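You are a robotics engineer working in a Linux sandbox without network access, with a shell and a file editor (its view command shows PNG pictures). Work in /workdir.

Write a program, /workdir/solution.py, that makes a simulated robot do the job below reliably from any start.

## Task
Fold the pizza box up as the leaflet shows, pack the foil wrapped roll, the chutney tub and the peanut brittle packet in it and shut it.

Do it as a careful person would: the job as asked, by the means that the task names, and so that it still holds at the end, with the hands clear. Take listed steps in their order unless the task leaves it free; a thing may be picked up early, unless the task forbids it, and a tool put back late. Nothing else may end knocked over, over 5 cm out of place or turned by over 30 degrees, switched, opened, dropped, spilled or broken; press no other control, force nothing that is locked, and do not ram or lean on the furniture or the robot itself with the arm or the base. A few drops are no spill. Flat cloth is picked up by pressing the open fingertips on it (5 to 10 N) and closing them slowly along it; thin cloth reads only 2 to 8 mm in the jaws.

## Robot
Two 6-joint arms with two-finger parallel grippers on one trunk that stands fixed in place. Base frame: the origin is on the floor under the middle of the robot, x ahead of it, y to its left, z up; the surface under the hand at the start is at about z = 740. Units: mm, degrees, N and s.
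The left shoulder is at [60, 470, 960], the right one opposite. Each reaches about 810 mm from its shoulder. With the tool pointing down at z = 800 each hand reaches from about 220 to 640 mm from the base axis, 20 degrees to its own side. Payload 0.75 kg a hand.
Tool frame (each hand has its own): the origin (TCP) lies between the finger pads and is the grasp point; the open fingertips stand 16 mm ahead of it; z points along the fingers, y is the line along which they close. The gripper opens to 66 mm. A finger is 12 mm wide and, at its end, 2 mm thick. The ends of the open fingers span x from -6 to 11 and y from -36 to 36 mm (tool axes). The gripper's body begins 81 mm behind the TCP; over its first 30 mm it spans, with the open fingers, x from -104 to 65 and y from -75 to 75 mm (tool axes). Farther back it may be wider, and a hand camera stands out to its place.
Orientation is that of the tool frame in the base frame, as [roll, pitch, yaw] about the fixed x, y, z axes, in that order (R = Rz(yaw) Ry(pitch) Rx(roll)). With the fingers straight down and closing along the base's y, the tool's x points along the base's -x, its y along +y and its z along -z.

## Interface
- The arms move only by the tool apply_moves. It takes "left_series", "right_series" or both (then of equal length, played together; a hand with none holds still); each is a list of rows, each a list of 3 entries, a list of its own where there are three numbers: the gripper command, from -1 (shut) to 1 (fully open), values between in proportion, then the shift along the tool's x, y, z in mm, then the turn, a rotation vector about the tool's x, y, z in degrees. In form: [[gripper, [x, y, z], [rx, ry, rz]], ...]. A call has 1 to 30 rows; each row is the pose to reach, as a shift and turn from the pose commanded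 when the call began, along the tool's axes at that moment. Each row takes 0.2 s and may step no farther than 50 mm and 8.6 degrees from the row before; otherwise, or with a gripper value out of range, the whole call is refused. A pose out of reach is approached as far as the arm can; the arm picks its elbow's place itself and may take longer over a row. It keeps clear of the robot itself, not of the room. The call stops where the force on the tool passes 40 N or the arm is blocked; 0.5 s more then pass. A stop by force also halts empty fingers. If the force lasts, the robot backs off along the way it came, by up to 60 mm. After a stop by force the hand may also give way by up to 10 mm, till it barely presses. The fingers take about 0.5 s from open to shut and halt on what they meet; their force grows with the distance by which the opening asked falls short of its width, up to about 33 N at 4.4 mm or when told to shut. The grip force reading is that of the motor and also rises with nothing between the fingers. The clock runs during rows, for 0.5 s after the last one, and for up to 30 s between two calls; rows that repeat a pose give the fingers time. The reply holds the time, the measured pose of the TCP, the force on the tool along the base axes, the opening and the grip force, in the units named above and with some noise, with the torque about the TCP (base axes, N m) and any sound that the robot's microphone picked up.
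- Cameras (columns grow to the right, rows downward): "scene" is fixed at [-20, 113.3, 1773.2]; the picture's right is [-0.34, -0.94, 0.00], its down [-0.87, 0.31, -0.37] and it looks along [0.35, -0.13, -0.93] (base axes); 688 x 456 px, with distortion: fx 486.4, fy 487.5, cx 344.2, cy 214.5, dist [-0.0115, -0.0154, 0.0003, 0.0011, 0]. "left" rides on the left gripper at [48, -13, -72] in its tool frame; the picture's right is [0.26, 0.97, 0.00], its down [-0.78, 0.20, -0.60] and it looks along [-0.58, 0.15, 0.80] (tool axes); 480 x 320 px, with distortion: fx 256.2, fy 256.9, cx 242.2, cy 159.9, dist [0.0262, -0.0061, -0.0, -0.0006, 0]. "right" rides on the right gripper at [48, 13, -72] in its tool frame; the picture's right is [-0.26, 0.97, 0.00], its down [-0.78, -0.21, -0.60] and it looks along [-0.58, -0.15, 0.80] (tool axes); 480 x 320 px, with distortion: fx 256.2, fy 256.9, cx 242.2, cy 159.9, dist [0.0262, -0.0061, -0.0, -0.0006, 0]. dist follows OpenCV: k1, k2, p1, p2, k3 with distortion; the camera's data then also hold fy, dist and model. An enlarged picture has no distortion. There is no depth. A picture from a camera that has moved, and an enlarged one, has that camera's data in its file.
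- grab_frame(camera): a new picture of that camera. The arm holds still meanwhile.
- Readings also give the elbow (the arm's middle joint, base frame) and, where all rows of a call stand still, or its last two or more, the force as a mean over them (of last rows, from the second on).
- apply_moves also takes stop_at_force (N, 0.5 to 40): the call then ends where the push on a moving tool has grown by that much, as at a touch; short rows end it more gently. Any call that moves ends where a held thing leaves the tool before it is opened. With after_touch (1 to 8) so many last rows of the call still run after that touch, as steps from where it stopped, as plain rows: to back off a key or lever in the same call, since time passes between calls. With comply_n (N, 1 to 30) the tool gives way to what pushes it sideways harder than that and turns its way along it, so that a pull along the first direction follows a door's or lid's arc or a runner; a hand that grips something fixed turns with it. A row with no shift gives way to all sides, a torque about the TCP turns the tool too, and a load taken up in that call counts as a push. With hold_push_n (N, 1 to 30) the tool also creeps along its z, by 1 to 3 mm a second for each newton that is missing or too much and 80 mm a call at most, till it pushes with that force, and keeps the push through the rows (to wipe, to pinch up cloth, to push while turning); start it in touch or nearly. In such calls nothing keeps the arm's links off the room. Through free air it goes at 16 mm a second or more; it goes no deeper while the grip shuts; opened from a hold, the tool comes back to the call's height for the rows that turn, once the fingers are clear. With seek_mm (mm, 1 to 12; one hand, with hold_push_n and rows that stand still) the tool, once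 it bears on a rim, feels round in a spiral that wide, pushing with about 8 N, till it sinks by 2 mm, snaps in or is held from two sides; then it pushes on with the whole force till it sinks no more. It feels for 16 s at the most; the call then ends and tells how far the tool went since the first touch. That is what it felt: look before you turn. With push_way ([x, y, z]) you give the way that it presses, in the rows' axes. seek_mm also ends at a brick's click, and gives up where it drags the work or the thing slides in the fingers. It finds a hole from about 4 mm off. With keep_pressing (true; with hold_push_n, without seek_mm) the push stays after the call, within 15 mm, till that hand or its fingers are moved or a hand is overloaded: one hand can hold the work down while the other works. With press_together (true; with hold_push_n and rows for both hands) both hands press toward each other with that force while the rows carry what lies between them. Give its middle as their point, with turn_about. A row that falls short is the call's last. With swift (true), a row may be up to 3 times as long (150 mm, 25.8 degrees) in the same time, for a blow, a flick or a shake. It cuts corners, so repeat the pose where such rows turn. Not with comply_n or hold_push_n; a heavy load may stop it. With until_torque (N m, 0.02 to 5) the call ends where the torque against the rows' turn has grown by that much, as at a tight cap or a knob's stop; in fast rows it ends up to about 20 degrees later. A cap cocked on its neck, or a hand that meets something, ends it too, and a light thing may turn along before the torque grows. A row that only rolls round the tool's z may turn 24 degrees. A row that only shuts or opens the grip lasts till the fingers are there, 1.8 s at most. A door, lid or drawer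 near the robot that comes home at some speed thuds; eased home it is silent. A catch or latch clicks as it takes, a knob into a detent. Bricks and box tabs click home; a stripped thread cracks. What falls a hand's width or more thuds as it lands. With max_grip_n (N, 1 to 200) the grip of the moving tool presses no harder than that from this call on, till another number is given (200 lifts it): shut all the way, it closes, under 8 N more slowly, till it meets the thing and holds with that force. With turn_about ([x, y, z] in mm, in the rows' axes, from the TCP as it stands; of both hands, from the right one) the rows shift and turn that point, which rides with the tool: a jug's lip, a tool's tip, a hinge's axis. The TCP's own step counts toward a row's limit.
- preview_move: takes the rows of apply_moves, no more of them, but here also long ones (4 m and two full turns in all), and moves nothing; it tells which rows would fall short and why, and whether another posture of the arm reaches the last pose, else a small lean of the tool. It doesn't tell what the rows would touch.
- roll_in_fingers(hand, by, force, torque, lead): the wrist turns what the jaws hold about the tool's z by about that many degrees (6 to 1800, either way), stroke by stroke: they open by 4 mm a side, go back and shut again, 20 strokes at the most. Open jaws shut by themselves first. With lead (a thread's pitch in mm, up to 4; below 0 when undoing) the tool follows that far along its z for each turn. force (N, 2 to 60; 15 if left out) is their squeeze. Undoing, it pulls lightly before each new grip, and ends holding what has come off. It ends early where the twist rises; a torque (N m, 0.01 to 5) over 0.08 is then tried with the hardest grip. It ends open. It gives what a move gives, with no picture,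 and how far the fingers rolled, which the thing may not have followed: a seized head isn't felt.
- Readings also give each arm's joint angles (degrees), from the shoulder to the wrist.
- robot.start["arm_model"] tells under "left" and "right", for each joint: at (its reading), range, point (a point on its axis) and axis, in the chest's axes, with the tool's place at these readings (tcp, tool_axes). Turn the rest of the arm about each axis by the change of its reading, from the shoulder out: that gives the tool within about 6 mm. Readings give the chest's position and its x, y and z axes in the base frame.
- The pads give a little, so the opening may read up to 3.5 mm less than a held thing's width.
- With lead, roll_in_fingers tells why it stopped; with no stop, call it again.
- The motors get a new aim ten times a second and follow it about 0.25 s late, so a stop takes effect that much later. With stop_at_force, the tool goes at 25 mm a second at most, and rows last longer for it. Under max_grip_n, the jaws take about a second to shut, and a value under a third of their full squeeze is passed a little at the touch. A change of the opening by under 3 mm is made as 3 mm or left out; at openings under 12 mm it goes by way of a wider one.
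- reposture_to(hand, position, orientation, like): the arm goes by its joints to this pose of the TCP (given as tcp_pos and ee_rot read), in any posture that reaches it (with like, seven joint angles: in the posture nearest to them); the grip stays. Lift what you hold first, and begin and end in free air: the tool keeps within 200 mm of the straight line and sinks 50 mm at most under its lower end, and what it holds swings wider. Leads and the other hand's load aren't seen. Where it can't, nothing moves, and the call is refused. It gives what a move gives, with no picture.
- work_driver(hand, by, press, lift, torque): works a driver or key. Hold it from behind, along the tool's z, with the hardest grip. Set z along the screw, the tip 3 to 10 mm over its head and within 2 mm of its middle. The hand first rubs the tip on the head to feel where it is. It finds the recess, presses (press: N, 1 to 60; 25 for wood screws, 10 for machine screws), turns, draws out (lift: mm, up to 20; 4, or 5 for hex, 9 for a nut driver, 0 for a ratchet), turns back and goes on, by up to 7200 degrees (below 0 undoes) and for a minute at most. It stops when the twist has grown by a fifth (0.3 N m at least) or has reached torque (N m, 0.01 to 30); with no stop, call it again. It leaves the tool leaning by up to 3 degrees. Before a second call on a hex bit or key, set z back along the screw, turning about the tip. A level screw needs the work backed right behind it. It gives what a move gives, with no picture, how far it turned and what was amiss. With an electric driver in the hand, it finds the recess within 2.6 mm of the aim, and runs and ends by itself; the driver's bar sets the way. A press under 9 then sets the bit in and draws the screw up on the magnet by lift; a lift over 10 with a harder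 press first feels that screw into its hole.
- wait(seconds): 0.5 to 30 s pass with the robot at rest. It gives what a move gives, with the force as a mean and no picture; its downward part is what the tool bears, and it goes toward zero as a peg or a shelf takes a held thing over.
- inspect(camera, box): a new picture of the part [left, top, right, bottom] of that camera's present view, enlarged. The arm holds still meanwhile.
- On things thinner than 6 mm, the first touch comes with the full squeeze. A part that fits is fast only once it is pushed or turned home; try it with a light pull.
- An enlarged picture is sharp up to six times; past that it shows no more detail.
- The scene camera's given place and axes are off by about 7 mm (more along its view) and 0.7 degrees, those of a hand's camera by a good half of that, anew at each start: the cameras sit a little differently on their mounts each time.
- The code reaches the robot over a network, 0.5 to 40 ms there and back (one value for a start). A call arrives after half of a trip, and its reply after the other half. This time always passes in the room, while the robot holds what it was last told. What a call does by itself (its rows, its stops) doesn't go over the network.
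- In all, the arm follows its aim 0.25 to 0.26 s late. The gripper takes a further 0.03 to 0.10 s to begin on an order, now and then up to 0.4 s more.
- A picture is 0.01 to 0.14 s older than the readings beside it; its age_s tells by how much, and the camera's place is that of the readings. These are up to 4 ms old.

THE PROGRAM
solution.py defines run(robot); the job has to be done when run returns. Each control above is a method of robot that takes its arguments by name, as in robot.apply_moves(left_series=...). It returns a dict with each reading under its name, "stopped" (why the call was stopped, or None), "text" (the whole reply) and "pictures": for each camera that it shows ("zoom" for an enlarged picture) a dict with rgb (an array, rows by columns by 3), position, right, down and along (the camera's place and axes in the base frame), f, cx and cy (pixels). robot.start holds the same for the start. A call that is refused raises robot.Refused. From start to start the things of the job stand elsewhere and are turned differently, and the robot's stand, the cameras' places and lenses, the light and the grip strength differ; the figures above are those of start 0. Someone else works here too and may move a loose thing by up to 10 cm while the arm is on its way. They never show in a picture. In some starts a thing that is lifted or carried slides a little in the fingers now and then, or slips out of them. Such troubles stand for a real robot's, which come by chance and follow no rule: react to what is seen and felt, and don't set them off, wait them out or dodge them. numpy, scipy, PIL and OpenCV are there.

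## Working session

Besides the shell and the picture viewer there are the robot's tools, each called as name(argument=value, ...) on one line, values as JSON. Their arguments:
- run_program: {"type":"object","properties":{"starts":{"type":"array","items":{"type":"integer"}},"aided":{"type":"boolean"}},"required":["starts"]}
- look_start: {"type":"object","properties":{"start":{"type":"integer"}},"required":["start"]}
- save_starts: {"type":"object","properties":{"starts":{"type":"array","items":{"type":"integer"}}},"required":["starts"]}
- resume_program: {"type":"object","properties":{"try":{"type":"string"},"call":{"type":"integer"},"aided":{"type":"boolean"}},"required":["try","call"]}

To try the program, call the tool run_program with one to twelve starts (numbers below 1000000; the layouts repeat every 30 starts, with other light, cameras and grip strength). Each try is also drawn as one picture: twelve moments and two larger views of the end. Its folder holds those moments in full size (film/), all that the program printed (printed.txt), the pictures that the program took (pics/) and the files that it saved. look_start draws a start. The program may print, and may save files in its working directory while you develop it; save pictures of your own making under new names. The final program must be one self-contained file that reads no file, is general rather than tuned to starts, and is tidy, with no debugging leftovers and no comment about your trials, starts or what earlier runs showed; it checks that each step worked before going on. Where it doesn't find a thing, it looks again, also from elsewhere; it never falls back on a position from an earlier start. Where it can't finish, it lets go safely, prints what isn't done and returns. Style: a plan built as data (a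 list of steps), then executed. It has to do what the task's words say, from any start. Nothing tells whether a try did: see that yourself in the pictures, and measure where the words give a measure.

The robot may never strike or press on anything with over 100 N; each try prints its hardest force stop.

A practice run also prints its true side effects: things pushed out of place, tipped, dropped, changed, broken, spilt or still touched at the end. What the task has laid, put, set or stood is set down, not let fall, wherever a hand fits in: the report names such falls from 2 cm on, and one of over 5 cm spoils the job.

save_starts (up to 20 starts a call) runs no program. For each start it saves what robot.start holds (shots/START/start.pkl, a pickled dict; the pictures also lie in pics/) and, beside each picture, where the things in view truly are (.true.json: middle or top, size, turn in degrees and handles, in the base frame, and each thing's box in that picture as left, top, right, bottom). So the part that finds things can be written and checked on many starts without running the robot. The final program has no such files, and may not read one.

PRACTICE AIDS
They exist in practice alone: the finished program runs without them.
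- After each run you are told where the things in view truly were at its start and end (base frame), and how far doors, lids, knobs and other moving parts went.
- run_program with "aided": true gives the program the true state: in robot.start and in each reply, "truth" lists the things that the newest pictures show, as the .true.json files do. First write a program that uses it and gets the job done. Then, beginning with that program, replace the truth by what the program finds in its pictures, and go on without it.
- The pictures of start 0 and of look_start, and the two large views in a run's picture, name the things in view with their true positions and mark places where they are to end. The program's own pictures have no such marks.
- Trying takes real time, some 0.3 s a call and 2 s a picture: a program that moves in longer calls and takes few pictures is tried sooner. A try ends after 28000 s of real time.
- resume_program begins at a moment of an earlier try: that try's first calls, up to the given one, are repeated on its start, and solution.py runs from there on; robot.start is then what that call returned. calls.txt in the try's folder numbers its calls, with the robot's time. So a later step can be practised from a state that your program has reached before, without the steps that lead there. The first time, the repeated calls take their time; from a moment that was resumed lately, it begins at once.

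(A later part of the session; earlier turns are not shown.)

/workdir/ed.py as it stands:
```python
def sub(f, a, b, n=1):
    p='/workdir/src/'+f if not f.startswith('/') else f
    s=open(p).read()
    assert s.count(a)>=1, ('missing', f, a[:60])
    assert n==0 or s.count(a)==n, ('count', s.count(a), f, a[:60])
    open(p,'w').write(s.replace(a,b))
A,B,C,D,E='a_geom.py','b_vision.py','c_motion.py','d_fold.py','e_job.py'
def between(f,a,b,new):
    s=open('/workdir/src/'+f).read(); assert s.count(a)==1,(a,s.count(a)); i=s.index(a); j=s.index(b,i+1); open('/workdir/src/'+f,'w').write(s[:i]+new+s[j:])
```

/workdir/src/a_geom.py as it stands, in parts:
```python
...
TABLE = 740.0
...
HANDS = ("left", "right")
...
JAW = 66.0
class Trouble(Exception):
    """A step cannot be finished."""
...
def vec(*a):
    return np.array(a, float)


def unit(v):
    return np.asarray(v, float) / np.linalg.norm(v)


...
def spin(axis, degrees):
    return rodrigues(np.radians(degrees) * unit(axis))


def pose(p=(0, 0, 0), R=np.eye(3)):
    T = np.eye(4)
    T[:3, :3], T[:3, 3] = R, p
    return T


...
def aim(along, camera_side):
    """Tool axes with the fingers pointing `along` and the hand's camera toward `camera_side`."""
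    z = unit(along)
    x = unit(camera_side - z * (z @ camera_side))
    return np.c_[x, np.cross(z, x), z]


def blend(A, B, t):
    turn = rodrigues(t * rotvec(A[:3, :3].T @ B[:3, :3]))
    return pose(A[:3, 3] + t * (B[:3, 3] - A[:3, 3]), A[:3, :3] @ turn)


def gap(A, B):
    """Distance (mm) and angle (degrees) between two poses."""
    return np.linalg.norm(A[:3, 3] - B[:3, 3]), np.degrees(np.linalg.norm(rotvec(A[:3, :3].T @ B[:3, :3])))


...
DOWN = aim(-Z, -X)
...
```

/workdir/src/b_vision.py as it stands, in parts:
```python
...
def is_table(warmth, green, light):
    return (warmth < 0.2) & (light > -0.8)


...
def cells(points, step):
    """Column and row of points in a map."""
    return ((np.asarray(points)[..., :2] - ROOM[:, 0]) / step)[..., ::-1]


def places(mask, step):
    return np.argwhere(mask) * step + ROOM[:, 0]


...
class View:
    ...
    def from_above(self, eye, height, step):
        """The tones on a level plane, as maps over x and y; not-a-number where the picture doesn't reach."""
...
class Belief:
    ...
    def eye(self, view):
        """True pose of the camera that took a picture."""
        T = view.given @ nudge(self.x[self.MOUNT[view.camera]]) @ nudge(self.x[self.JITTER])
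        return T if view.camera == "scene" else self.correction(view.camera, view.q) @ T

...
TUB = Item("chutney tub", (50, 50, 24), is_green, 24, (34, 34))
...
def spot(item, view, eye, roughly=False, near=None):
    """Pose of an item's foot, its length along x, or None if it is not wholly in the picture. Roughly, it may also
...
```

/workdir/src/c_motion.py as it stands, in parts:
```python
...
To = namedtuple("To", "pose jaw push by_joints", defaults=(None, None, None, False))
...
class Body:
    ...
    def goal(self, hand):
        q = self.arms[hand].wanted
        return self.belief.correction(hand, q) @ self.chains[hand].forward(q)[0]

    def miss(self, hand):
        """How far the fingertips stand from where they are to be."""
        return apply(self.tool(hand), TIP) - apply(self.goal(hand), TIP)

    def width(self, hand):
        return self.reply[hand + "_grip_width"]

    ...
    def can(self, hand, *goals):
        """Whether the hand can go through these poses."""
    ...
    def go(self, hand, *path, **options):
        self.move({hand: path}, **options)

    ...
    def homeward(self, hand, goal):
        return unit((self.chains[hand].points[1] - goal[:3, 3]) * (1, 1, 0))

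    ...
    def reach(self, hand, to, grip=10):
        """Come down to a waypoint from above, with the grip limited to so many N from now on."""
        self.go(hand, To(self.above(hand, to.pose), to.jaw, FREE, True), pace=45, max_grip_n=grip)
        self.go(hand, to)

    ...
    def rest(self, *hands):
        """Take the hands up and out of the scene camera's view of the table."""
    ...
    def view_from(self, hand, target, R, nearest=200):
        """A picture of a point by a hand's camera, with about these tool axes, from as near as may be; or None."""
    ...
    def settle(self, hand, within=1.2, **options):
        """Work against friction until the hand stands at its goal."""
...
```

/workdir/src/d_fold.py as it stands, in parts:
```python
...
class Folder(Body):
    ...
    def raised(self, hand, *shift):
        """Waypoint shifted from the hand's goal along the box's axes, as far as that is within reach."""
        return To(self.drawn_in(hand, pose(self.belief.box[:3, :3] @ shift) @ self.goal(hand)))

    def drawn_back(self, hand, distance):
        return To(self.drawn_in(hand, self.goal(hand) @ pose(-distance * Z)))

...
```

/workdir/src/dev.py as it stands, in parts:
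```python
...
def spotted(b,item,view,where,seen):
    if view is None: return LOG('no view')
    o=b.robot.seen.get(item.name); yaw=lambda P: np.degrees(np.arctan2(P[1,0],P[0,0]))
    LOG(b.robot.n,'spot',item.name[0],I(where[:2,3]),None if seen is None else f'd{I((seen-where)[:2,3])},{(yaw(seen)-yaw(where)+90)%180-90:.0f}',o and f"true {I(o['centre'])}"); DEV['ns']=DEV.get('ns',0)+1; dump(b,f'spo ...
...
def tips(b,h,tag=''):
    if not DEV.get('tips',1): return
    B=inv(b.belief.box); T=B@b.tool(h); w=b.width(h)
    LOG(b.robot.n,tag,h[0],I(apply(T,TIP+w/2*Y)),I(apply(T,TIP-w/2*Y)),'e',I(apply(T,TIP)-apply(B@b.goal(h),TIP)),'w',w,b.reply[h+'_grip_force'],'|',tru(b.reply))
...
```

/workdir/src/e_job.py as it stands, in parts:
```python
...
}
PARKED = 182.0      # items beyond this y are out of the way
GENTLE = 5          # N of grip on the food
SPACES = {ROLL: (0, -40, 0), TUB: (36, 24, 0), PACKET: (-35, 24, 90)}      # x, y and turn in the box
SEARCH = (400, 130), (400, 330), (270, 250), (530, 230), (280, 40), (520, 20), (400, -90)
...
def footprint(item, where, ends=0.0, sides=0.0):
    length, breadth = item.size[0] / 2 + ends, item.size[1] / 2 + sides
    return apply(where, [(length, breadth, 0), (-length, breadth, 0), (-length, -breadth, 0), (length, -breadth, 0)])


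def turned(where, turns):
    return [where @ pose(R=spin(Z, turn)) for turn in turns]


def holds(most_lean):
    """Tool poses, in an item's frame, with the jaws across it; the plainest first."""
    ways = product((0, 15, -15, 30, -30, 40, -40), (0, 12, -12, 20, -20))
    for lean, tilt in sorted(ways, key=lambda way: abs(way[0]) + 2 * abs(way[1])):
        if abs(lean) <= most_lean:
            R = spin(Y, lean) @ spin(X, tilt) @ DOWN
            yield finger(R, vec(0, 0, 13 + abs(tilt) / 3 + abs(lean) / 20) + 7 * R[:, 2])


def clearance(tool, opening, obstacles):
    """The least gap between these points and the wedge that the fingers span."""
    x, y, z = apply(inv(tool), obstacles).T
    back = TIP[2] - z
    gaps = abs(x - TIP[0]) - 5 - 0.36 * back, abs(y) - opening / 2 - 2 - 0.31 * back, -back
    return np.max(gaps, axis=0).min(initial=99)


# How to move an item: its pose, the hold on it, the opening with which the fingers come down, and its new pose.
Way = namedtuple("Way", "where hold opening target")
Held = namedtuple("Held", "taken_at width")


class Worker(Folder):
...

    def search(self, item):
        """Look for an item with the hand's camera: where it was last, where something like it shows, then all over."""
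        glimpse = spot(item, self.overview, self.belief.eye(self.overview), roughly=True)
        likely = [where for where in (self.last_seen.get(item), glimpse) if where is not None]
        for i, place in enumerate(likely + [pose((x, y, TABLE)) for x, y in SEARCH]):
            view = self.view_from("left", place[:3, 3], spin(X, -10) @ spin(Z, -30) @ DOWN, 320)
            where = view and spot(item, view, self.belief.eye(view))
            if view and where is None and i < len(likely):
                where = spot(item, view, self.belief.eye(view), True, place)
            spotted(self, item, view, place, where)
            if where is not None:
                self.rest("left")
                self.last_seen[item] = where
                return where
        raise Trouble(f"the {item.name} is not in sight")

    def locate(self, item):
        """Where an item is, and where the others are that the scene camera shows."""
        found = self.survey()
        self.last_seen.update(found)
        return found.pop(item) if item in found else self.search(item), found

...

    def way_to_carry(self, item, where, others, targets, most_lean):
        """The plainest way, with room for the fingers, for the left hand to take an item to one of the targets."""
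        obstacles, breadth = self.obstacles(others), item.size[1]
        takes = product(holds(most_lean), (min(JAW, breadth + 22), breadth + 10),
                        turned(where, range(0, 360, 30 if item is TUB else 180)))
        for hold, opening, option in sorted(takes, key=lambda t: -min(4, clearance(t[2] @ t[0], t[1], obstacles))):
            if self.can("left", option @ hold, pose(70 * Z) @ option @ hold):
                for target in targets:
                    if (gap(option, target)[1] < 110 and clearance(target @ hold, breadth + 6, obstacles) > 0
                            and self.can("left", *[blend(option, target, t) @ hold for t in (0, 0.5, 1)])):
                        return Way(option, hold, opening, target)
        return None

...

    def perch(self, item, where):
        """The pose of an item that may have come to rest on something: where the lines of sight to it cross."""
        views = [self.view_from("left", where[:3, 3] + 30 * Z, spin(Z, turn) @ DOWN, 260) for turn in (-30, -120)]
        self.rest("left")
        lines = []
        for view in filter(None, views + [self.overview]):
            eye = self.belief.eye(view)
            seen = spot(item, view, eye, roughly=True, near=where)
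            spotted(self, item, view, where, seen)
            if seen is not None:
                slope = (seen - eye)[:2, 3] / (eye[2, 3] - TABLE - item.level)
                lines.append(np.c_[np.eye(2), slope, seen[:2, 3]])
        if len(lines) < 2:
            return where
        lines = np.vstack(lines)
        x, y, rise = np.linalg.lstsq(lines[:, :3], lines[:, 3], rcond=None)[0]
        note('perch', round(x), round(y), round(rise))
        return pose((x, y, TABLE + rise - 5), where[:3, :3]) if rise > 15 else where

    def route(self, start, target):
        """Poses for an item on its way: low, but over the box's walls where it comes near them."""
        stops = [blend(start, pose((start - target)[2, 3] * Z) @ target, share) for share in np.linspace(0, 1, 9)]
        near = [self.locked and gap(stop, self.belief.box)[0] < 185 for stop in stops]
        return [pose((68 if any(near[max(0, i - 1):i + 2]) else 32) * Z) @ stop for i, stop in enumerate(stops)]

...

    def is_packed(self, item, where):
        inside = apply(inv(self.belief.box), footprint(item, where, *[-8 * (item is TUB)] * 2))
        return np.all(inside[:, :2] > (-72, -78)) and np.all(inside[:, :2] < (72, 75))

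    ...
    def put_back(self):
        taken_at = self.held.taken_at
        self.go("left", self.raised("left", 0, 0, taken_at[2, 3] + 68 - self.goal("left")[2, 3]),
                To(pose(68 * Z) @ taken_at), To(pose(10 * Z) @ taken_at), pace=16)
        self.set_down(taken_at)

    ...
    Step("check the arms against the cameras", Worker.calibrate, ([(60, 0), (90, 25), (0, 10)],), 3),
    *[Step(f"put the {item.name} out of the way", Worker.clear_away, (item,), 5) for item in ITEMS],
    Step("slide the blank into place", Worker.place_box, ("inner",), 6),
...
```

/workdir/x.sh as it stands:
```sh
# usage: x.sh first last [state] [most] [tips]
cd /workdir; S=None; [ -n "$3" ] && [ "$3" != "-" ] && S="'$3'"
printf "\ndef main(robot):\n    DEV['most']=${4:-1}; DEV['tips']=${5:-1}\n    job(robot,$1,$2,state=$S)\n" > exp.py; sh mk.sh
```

```bash
cd /workdir && cat > tmp/e3.py <<'E'
from ed import *
sub(E,'''PARKED = 182.0      # items beyond this y are out of the way
''','''PARKED = 545, 182   # items beyond this x or this y are out of the way
HANDY = 635         # mm from the left shoulder within which an item is easy to take
''')
sub(E,'''# How to move an item: its pose, the hold on it, the opening with which the fingers come down, and its new pose.
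Way = namedtuple("Way", "where hold opening target")
Held = namedtuple("Held", "taken_at width")
''','''# How to move an item: the hand, the item's pose, the hold on it, the opening with which the fingers come down, its new
# pose, and whether it is only slid along the table.
Way = namedtuple("Way", "hand where hold opening target sliding")
Held = namedtuple("Held", "hand taken_at width")
''')
sub(E,'''    def search(self, item):
''','''    def glance(self, point):
        """A picture of the table about a point, by the left hand's camera; or None."""
        return self.view_from("left", point, spin(X, -10) @ spin(Z, -30) @ DOWN, 320)

    def search(self, item):
''')
sub(E,'''view = self.view_from("left", place[:3, 3], spin(X, -10) @ spin(Z, -30) @ DOWN, 320)''','view = self.glance(place[:3, 3])')
between(E,'    def way_to_carry(self','    def perch(self','''    def can_take(self, hand, goal, spare=8):
        """Whether a hand gets down to a hold, even if that lies so many mm farther out than was seen."""
        return self.can(hand, goal, pose(70 * Z - spare * self.homeward(hand, goal)) @ goal)

    def way_to_carry(self, item, where, others, targets, most_lean):
        """The plainest way, with room for the fingers, for the left hand to take an item to one of the targets."""
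        obstacles, breadth = self.obstacles(others), item.size[1]
        takes = product(holds(most_lean), (min(JAW, breadth + 22), breadth + 10), alike(item, where))
        for hold, opening, option in sorted(takes, key=lambda t: -min(4, clearance(t[2] @ t[0], t[1], obstacles))):
            if self.can_take("left", option @ hold):
                for target in targets:
                    if (gap(option, target)[1] < 110 and clearance(target @ hold, breadth + 6, obstacles) > 0
                            and self.can("left", *[blend(option, target, t) @ hold for t in (0, 0.5, 1)])):
                        return Way("left", option, hold, opening, target, False)
        return None

    def way_to_pull(self, item, where):
        """A way for either hand to take an item that lies far out by its near end and slide it nearer."""
        end, pull = (item.size[0] - item.size[1]) / 2 * X, pose(80 * unit(vec(300, 250, where[2, 3]) - where[:3, 3]))
        for spare, skew, hand, hold, option in product((12, 0), (0, 30, -30), HANDS, holds(40), alike(item, where)):
            hold = pose(end, spin(Z, skew)) @ hold
            if self.can_take(hand, option @ hold, spare) and self.can(hand, option @ hold, pull @ option @ hold):
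                return Way(hand, option, hold, JAW, pull @ option, True)
        return None

    def look_at(self, item, way):
        """The item's pose as the hand's camera sees it from just above the hold, turned as little as may be."""
        where, held = way.where, (way.where @ way.hold)[:3, :3]
        steep = spin(held[:, 1], 15) @ aim(-Z, held[:, 0])
        for R, distance, roughly in ((held, 200, False), (spin(Z, 15) @ steep, 250, False), (steep, 220, True)):
            view = self.view_from(way.hand, where[:3, 3] + 15 * Z, R, distance)
            seen = view and spot(item, view, self.belief.eye(view), roughly, where)
            spotted(self, item, view, where, seen)
            if seen is not None:
                options = [pose(seen[:3, 3], where[:3, :3])] if item is TUB else alike(item, seen)
                return min(options, key=lambda option: gap(option, where)[1])
        raise Trouble(f"the {item.name} is not where it was")

''')
sub(E,'''def holds(most_lean):''','''def alike(item, where):
    """The poses in which an item looks the same."""
    return turned(where, range(0, 360, 30 if item is TUB else 180))


def holds(most_lean):''')
between(E,'    def route(self','    def is_packed(self','''    def route(self, start, way):
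        """Poses for an item on its way: low, but over the box's walls where it comes near them."""
        end = pose((start - way.target)[2, 3] * Z) @ way.target
        stops = [blend(start, end, share) for share in np.linspace(0, 1, 9)]
        near = [self.locked and gap(stop, self.belief.box)[0] < 185 for stop in stops]
        heights = [8 if way.sliding else 68 if any(near[max(0, i - 1):i + 2]) else 32 for i in range(len(stops))]
        return [pose(height * Z) @ stop for height, stop in zip(heights, stops)] + [pose(12 * Z) @ way.target]

    def carry(self, item, way):
        """Take an item and set it down at its target."""
        hand, hold, seen = way.hand, way.hold, self.look_at(item, way)
        if gap(seen, way.where)[0] > 25:
            raise Trouble(f"the {item.name} has been moved")
        self.go(hand, To(pose(60 * Z) @ seen @ hold, way.opening), To(seen @ hold @ pose(-25 * Z)), max_grip_n=GENTLE)
        self.settle(hand)
        self.go(hand, To(seen @ hold), To(), pace=8)
        tips(self, hand, 'lowered')
        if self.miss(hand)[2] > 7:
            raise Trouble(f"a finger has landed on something beside the {item.name}")
        self.settle(hand, 2)
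        self.astray.add(item)
        self.go(hand, To(jaw=0), To(), To())
        tips(self, hand, 'took')
        if not item.size[2] - 6 < self.width(hand) < item.size[1] + 5 + 12 * way.sliding:
            raise Trouble(f"the fingers missed the {item.name}")
        self.held = Held(hand, seen @ hold, self.width(hand))
        self.go(hand, *[To(stop @ hold) for stop in self.route(seen, way)], pace=20, carrying=True)
        self.settle(hand, 2, carrying=True)
        self.set_down(way.target @ hold)
        self.astray.discard(item)
        self.last_seen[item] = pose((*way.target[:2, 3], TABLE), way.target[:3, :3])
        self.rest(hand)

    def set_down(self, goal):
        hand = self.held.hand
        self.go(hand, To(pose(-1 * Z) @ goal), To(), pace=4, carrying=True)
        tips(self, hand, 'down')
        if not self.is_holding():
            raise Trouble("what was carried has slipped from the fingers")
        self.go(hand, To(jaw=self.held.width + 10), To(), To(), To())
        self.held = None
        self.go(hand, self.drawn_back(hand, 25), pace=10)
        self.go(hand, self.raised(hand, 0, 0, 50))

    def is_holding(self):
        return self.width(self.held.hand) > self.held.width - 8 - 4 * (self.held.width > 45)

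    def from_shoulder(self, points):
        return np.linalg.norm(points[..., :2] - self.chains["left"].points[1][:2], axis=-1)

    def parking_places(self, item, where, others, views):
        """Free places beside the working place, with room for fingers beside every item; the nearest first."""
        step, found = 4.0, []
        free = np.any([is_table(*view.from_above(self.belief.eye(view), TABLE, step)) for view in views], axis=0)
        free, taken = free.astype(np.uint8), [(footprint(other, place, 0, 14), 0) for other, place in others.items()]
        for corners, is_free in [(footprint(item, where, 16, 16), 1)] + taken:
            cv2.fillConvexPoly(free, cells(corners, step).round().astype(np.int32), is_free)
        for room, turn in product((30, 18), range(0, 90 if item is TUB else 180, 45)):
            lying = pose(R=spin(Z, turn))
            corners = footprint(item, lying, room if item is TUB else 10, room)[:, 1::-1] / step + 25
            stencil = cv2.fillConvexPoly(np.zeros((51, 51), np.uint8), corners.round().astype(np.int32), 1)
            points = places(cv2.erode(free, stencil, borderValue=0), step)
            aside = np.any(points + footprint(item, lying).min(0)[:2] - 6 > PARKED, axis=1)
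            points = points[aside & (points[:, 0] > 270) & (self.from_shoulder(points) < HANDY - 15)]
            if len(points):
                costs = np.linalg.norm(points - where[:2, 3], axis=1) + 10 * (30 - room)
                costs += 500 * (self.from_shoulder(points) > 550)
                found.append((costs.min(), *points[costs.argmin()], turn))
        return [place for _, x, y, turn in sorted(found)
                for place in turned(pose((x, y, TABLE)), range(turn, turn + 360, 90 if item is TUB else 180))]

    def park(self, item, where, others):
        """Put an item aside. One that lies too far out is pulled nearer; if the scene camera shows no room for it,
        the hand's camera looks for more."""
        def way_aside(*views):
            targets = self.parking_places(item, where, others, [self.overview, *filter(None, views)])
            return self.way_to_carry(item, where, others, targets, 40)

        way = way_aside()
        if not way and self.from_shoulder(where[:3, 3]) > HANDY:
            way = self.way_to_pull(item, where)
        way = way or way_aside(*[self.glance(vec(x, y, TABLE)) for x, y in SEARCH[1:4]])
        if not way:
            raise Trouble(f"there is no way to put the {item.name} aside")
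        self.carry(item, way)

    def clear_away(self, item):
        """See to it that an item lies outside the working place and within easy reach."""
        for last in (False, True):
            where, others = self.locate(item)
            aside = np.any(footprint(item, where).min(0)[:2] + 6 * last > PARKED)
            if aside and self.from_shoulder(where[:3, 3]) < HANDY:
                return True
            if not last:
                self.park(item, where, others)
        return False

''')
sub(E,'''        return self.width(self.held.hand) > self.held.width - 8 - 4 * (self.held.width > 45)''','''        return self.width(self.held.hand) > self.held.width - 8''')
sub(E,'''        taken_at = self.held.taken_at
        self.go("left", self.raised("left", 0, 0, taken_at[2, 3] + 68 - self.goal("left")[2, 3]),''','''        hand, taken_at, _ = self.held
        self.go(hand, self.raised(hand, 0, 0, taken_at[2, 3] + 68 - self.goal(hand)[2, 3]),''')
sub(E,'Worker.clear_away, (item,), 5)','Worker.clear_away, (item,), 7)')
E
PYTHONPATH=. python3 tmp/e3.py; awk 'length>120{print FILENAME": "FNR}' src/[a-e]_*.py; grep -n "PARKED" src/*.py; sh x.sh 0 4 - 9 1
```

```text
src/e_job.py:19:PARKED = 545, 182   # items beyond this x or this y are out of the way
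src/e_job.py:301:            aside = np.any(points + footprint(item, lying).min(0)[:2] - 6 > PARKED, axis=1)
src/e_job.py:329:            aside = np.any(footprint(item, where).min(0)[:2] + 6 * last > PARKED)
```

run_program(starts=[130,134], aided=true)

```text
start 130: the program ran to its end; ended at 132 s after 78 calls; force stops 0; side effects: none; picture: runs/118_start130/film.png
truly, at the start (base frame, mm): pizza box middle [451.0, -312.0, 741.0], turned 175.0 degrees; foil wrapped roll middle [543.0, 10.0, 752.0], turned -71.0 degrees; pizza box inside top [451.0, -314.0, 743.0], turned 175.0 degrees; chutney tub middle [329.0, -65.0, 752.0], turned 83.0 degrees; peanut brittle packet middle [321.0, 198.0, 749.0], turned -89.0 degrees; pizza box right side middle [344.0, -303.0, 741.0], turned to -0.0 degrees (shut 90.0, open 0.0); pizza box right front ear middle [354.0, -191.0, 741.0], turned to -0.0 degrees (shut 90.0, open 0.0); pizza box front wall middle [460.0, -201.0, 741.0], turned to -0.0 degrees (shut 90.0, open 0.0); pizza box wall top middle [463.0, -172.0, 741.0], turned to -0.0 degrees (shut 90.0, open 0.0); pizza box right back ear middle [335.0, -415.0, 741.0], turned to 0.0 degrees (shut 90.0, open 0.0); pizza box back wall middle [442.0, -424.0, 741.0], turned to -0.0 degrees (shut 90.0, open 0.0); pizza box inner wall middle [465.0, -143.0, 741.0], turned to -0.0 degrees (shut 90.0, open 0.0); pizza box left side middle [558.0, -321.0, 741.0], turned to -0.0 degrees (shut 90.0, open 0.0); pizza box left front ear middle [567.0, -209.0, 741.0], turned to -0.0 degrees (shut 90.0, open 0.0); pizza box left back ear middle [548.0, -433.0, 741.0], turned to 0.0 degrees (shut 90.0, open 0.0); pizza box lid middle [433.0, -531.0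, 741.0], turned to 0.0 degrees (shut 90.0, open 0.0)
truly, at the end (base frame, mm): pizza box middle [451.0, -312.0, 741.0], turned 175.0 degrees; foil wrapped roll middle [542.0, 245.0, 752.0], turned -135.0 degrees; pizza box inside top [451.0, -314.0, 743.0], turned 175.0 degrees; chutney tub middle [419.0, 217.0, 752.0], turned 23.0 degrees; peanut brittle packet middle [317.0, 212.0, 749.0], turned -179.0 degrees; pizza box right lid wing middle [336.0, -526.0, 741.0], turned to 0.0 degrees (shut 90.0, open 0.0); pizza box right back ear middle [335.0, -415.0, 741.0], turned to 0.0 degrees (shut 90.0, open 0.0); pizza box lid middle [433.0, -531.0, 741.0], turned to 0.0 degrees (shut 90.0, open 0.0); pizza box lid flap middle [424.0, -633.0, 741.0], turned to 0.0 degrees (shut 90.0, open 0.0); pizza box back wall middle [442.0, -424.0, 741.0], turned to -0.0 degrees (shut 90.0, open 0.0); pizza box left lid wing middle [529.0, -542.0, 741.0], turned to 0.0 degrees (shut 90.0, open 0.0); pizza box right side middle [344.0, -303.0, 741.0], turned to -0.0 degrees (shut 90.0, open 0.0); pizza box left back ear middle [548.0, -433.0, 741.0], turned to 0.0 degrees (shut 90.0, open 0.0)
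truly, parts that move: pizza box right side turns from 90 (shut) to 0 (open) degrees: -0 at the start, -0 to -0 on the way, -0 at the end; pizza box right front ear turns from 90 (shut) to 0 (open) degrees: -0 at the start, -0 to -0 on the way, -0 at the end; pizza box front wall turns from 90 (shut) to 0 (open) degrees: -0 at the start, -0 to -0 on the way, -0 at the end; pizza box wall top turns from 90 (shut) to 0 (open) degrees: -0 at the start, -0 to -0 on the way, -0 at the end; pizza box right back ear turns from 90 (shut) to 0 (open) degrees: 0 at the start, 0 to 0 on the way, 0 at the end; pizza box back wall turns from 90 (shut) to 0 (open) degrees: -0 at the start, -0 to -0 on the way, -0 at the end; pizza box inner wall turns from 90 (shut) to 0 (open) degrees: -0 at the start, -0 to -0 on the way, -0 at the end; pizza box left side turns from 90 (shut) to 0 (open) degrees: -0 at the start, -0 to -0 on the way, -0 at the end

start 134: the program ran to its end; ended at 136 s after 79 calls; force stops 0; side effects: none; picture: runs/118_start134/film.png
truly, at the start (base frame, mm): pizza box middle [410.0, -250.0, 741.0], turned -150.0 degrees; foil wrapped roll middle [494.0, 48.0, 752.0], turned -174.0 degrees; pizza box inside top [410.0, -251.0, 743.0], turned -150.0 degrees; chutney tub middle [293.0, -22.0, 752.0], turned 48.0 degrees; peanut brittle packet middle [476.0, 177.0, 749.0], turned -72.0 degrees; pizza box right side middle [316.0, -303.0, 741.0], turned to -0.0 degrees (shut 90.0, open 0.0); pizza box inner wall middle [326.0, -102.0, 741.0], turned to -0.0 degrees (shut 90.0, open 0.0); pizza box back wall middle [465.0, -347.0, 741.0], turned to -0.0 degrees (shut 90.0, open 0.0); pizza box front wall middle [354.0, -152.0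, 741.0], turned to -0.0 degrees (shut 90.0, open 0.0); pizza box right back ear middle [372.0, -400.0, 741.0], turned to 0.0 degrees (shut 90.0, open 0.0); pizza box right front ear middle [261.0, -205.0, 741.0], turned to -0.0 degrees (shut 90.0, open 0.0); pizza box left front ear middle [447.0, -99.0, 741.0], turned to -0.0 degrees (shut 90.0, open 0.0); pizza box wall top middle [340.0, -127.0, 741.0], turned to -0.0 degrees (shut 90.0, open 0.0); pizza box left side middle [503.0, -196.0, 741.0], turned to -0.0 degrees (shut 90.0, open 0.0); pizza box left back ear middle [558.0, -294.0, 741.0], turned to 0.0 degrees (shut 90.0, open 0.0); pizza box lid middle [518.0, -440.0, 741.0], turned to 0.0 degrees (shut 90.0, open 0.0)
truly, at the end (base frame, mm): pizza box middle [410.0, -250.0, 741.0], turned -150.0 degrees; foil wrapped roll middle [567.0, 240.0, 752.0], turned -91.0 degrees; pizza box inside top [410.0, -251.0, 743.0], turned -150.0 degrees; chutney tub middle [448.0, 268.0, 752.0], turned 93.0 degrees; peanut brittle packet middle [577.0, 126.0, 749.0], turned -90.0 degrees; pizza box right lid wing middle [436.0, -491.0, 741.0], turned to 0.0 degrees (shut 90.0, open 0.0); pizza box right back ear middle [372.0, -400.0, 741.0], turned to 0.0 degrees (shut 90.0, open 0.0); pizza box right side middle [316.0, -303.0, 741.0], turned to -0.0 degrees (shut 90.0, open 0.0); pizza box lid middle [518.0, -440.0, 741.0], turned to 0.0 degrees (shut 90.0, open 0.0); pizza box back wall middle [465.0, -347.0, 741.0], turned to -0.0 degrees (shut 90.0, open 0.0); pizza box lid flap middle [569.0, -529.0, 741.0], turned to 0.0 degrees (shut 90.0, open 0.0); pizza box right front ear middle [261.0, -205.0, 741.0], turned to -0.0 degrees (shut 90.0, open 0.0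)
truly, parts that move: pizza box right side turns from 90 (shut) to 0 (open) degrees: -0 at the start, -0 to -0 on the way, -0 at the end; pizza box inner wall turns from 90 (shut) to 0 (open) degrees: -0 at the start, -0 to -0 on the way, -0 at the end; pizza box back wall turns from 90 (shut) to 0 (open) degrees: -0 at the start, -0 to -0 on the way, -0 at the end; pizza box front wall turns from 90 (shut) to 0 (open) degrees: -0 at the start, -0 to -0 on the way, -0 at the end; pizza box right back ear turns from 90 (shut) to 0 (open) degrees: 0 at the start, 0 to 0 on the way, 0 at the end; pizza box right front ear turns from 90 (shut) to 0 (open) degrees: -0 at the start, -0 to -0 on the way, -0 at the end; pizza box left front ear turns from 90 (shut) to 0 (open) degrees: -0 at the start, -0 to -0 on the way, -0 at the end; pizza box wall top turns from 90 (shut) to 0 (open) degrees: -0 at the start, -0 to -0 on the way, -0 at the end
```

```bash
cd /workdir; cat lg.sh; ls; sh lg.sh 2 | head -150
```

```text
cd /workdir; for d in $(ls -d runs/* | tail -${1:-1}); do echo $d; cat $d/log.txt; done
__pycache__
bak
dry.py
ed.py
exp.py
final.sh
lg.sh
lib.py
mk.sh
mont.py
ov.py
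pics
runs
shots
sl.sh
solution.py
src
start0
tmp
tspot.py
x.sh
runs/118_start130
== 0.1 find the blank (call 2, 2s)
5 look 100 447,-300,-5 e-4,12,0
== 1.1 check the arms against the cameras (call 5, 6s)
8 cal l 0.99 f0.99 -104,256,224 d [-5.3  3.1 -3.9]
11 cal l 1.00 f0.98 -12,264,131 d [-0.6 -0.3 -0. ]
14 cal l 0.99 f0.97 -134,186,207 d [-0.6  0.1 -0.2]
18 cal r 0.93 f1.00 -18,-124,92 d [ 3.6  4.1 -1.8]
21 cal r 0.98 f1.00 4,-188,90 d [-0.6  2.   0.7]
24 cal r 0.96 f0.99 -42,-109,93 d [ 0.1  0.1 -0. ]
26 look 100 451,-311,-5 e0,1,-0
== 2.1 put the foil wrapped roll out of the way (call 26, 44s)
30 spot f 544,6 d2,4,0 true 543,10,752
35 lowered l 40,313,11 93,337,11 e -1,-1,3 w 58.9 0.0 | 451,-312,741 -5 t0 
37 took l 51,318,8 83,332,8 e 0,0,0 w 35.1 3.9 | 
41 down l 28,570,10 55,547,10 e 2,0,3 w 35.1 3.6 | 
== 3.1 put the chutney tub out of the way (call 46, 77s)
50 spot c 331,-65 d0,0,-60 true 329,-65,752
55 lowered l -172,246,8 -112,219,8 e 1,-1,1 w 65.9 0.0 | 
56 took l -163,241,8 -120,222,8 e 1,-2,1 w 47.6 7.5 | 
59 down l -82,546,7 -78,499,7 e 0,0,1 w 47.6 7.8 | 
== 4.1 put the peanut brittle packet out of the way (call 64, 105s)
68 spot p 326,198 d-2,3,-0 true 321,198,749
70 lowered l -204,497,6 -141,503,6 e 0,1,0 w 63.6 0.1 | 
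71 took l -194,499,4 -154,502,4 e -1,2,-2 w 39.8 3.2 | 
73 down l -177,531,5 -173,491,4 e -1,1,0 w 39.8 3.6 | 
DONE call 78
END sim 131.6 real 50 cpu 5
runs/118_start134
== 0.1 find the blank (call 2, 2s)
5 look 100 405,-233,30 e-5,17,-0
== 1.1 check the arms against the cameras (call 5, 5s)
8 cal l 0.99 f0.99 15,202,83 d [14.3 23.5  0.5]
11 cal l 0.98 f0.99 48,206,86 d [-0.5 -0.4 -0.6]
14 cal l 0.98 f1.00 -25,172,82 d [-0.3 -0.1  0. ]
18 cal r 0.86 f0.99 -44,-156,96 d [-9.9  4.2  1.2]
21 cal r 0.99 f1.00 -54,-227,85 d [-4.1 -2.3 -4.1]
24 cal r 0.95 f1.00 -41,-134,93 d [0.2 0.5 0.2]
26 look 100 409,-245,30 e-1,5,0
== 2.1 put the foil wrapped roll out of the way (call 26, 45s)
31 spot f 486,53 d3,0,1 true 494,48,752
34 lowered l 210,193,7 232,245,7 e 0,2,0 w 56.9 0.1 | 410,-250,741 30 t0 
35 took l 217,201,7 230,233,7 e 2,-1,0 w 34.6 6.2 | 
40 down l 394,341,8 364,359,8 e -1,-1,2 w 34.6 6.6 | 
== 3.1 put the chutney tub out of the way (call 45, 78s)
49 spot c 291,-20 d-1,-1,0 true 293,-22,752
53 lowered l 26,283,6 -6,228,5 e 0,1,-1 w 63.7 0.0 | 
54 took l 22,276,3 -1,237,2 e 0,2,-3 w 46.0 7.1 | 
57 down l 281,453,4 293,409,4 e 0,0,-1 w 46.0 6.6 | 
== 4.1 put the peanut brittle packet out of the way (call 62, 106s)
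66 spot p 471,178 d-2,5,-1 true 476,177,749
70 lowered l 237,346,8 298,334,8 e 0,1,1 w 61.9 0.0 | 
71 took l 248,341,8 286,333,8 e 0,-1,1 w 39.5 6.3 | 
74 down l 315,251,10 349,232,10 e 2,-1,4 w 39.5 6.7 | 
DONE call 79
END sim 136.2 real 51 cpu 6
```

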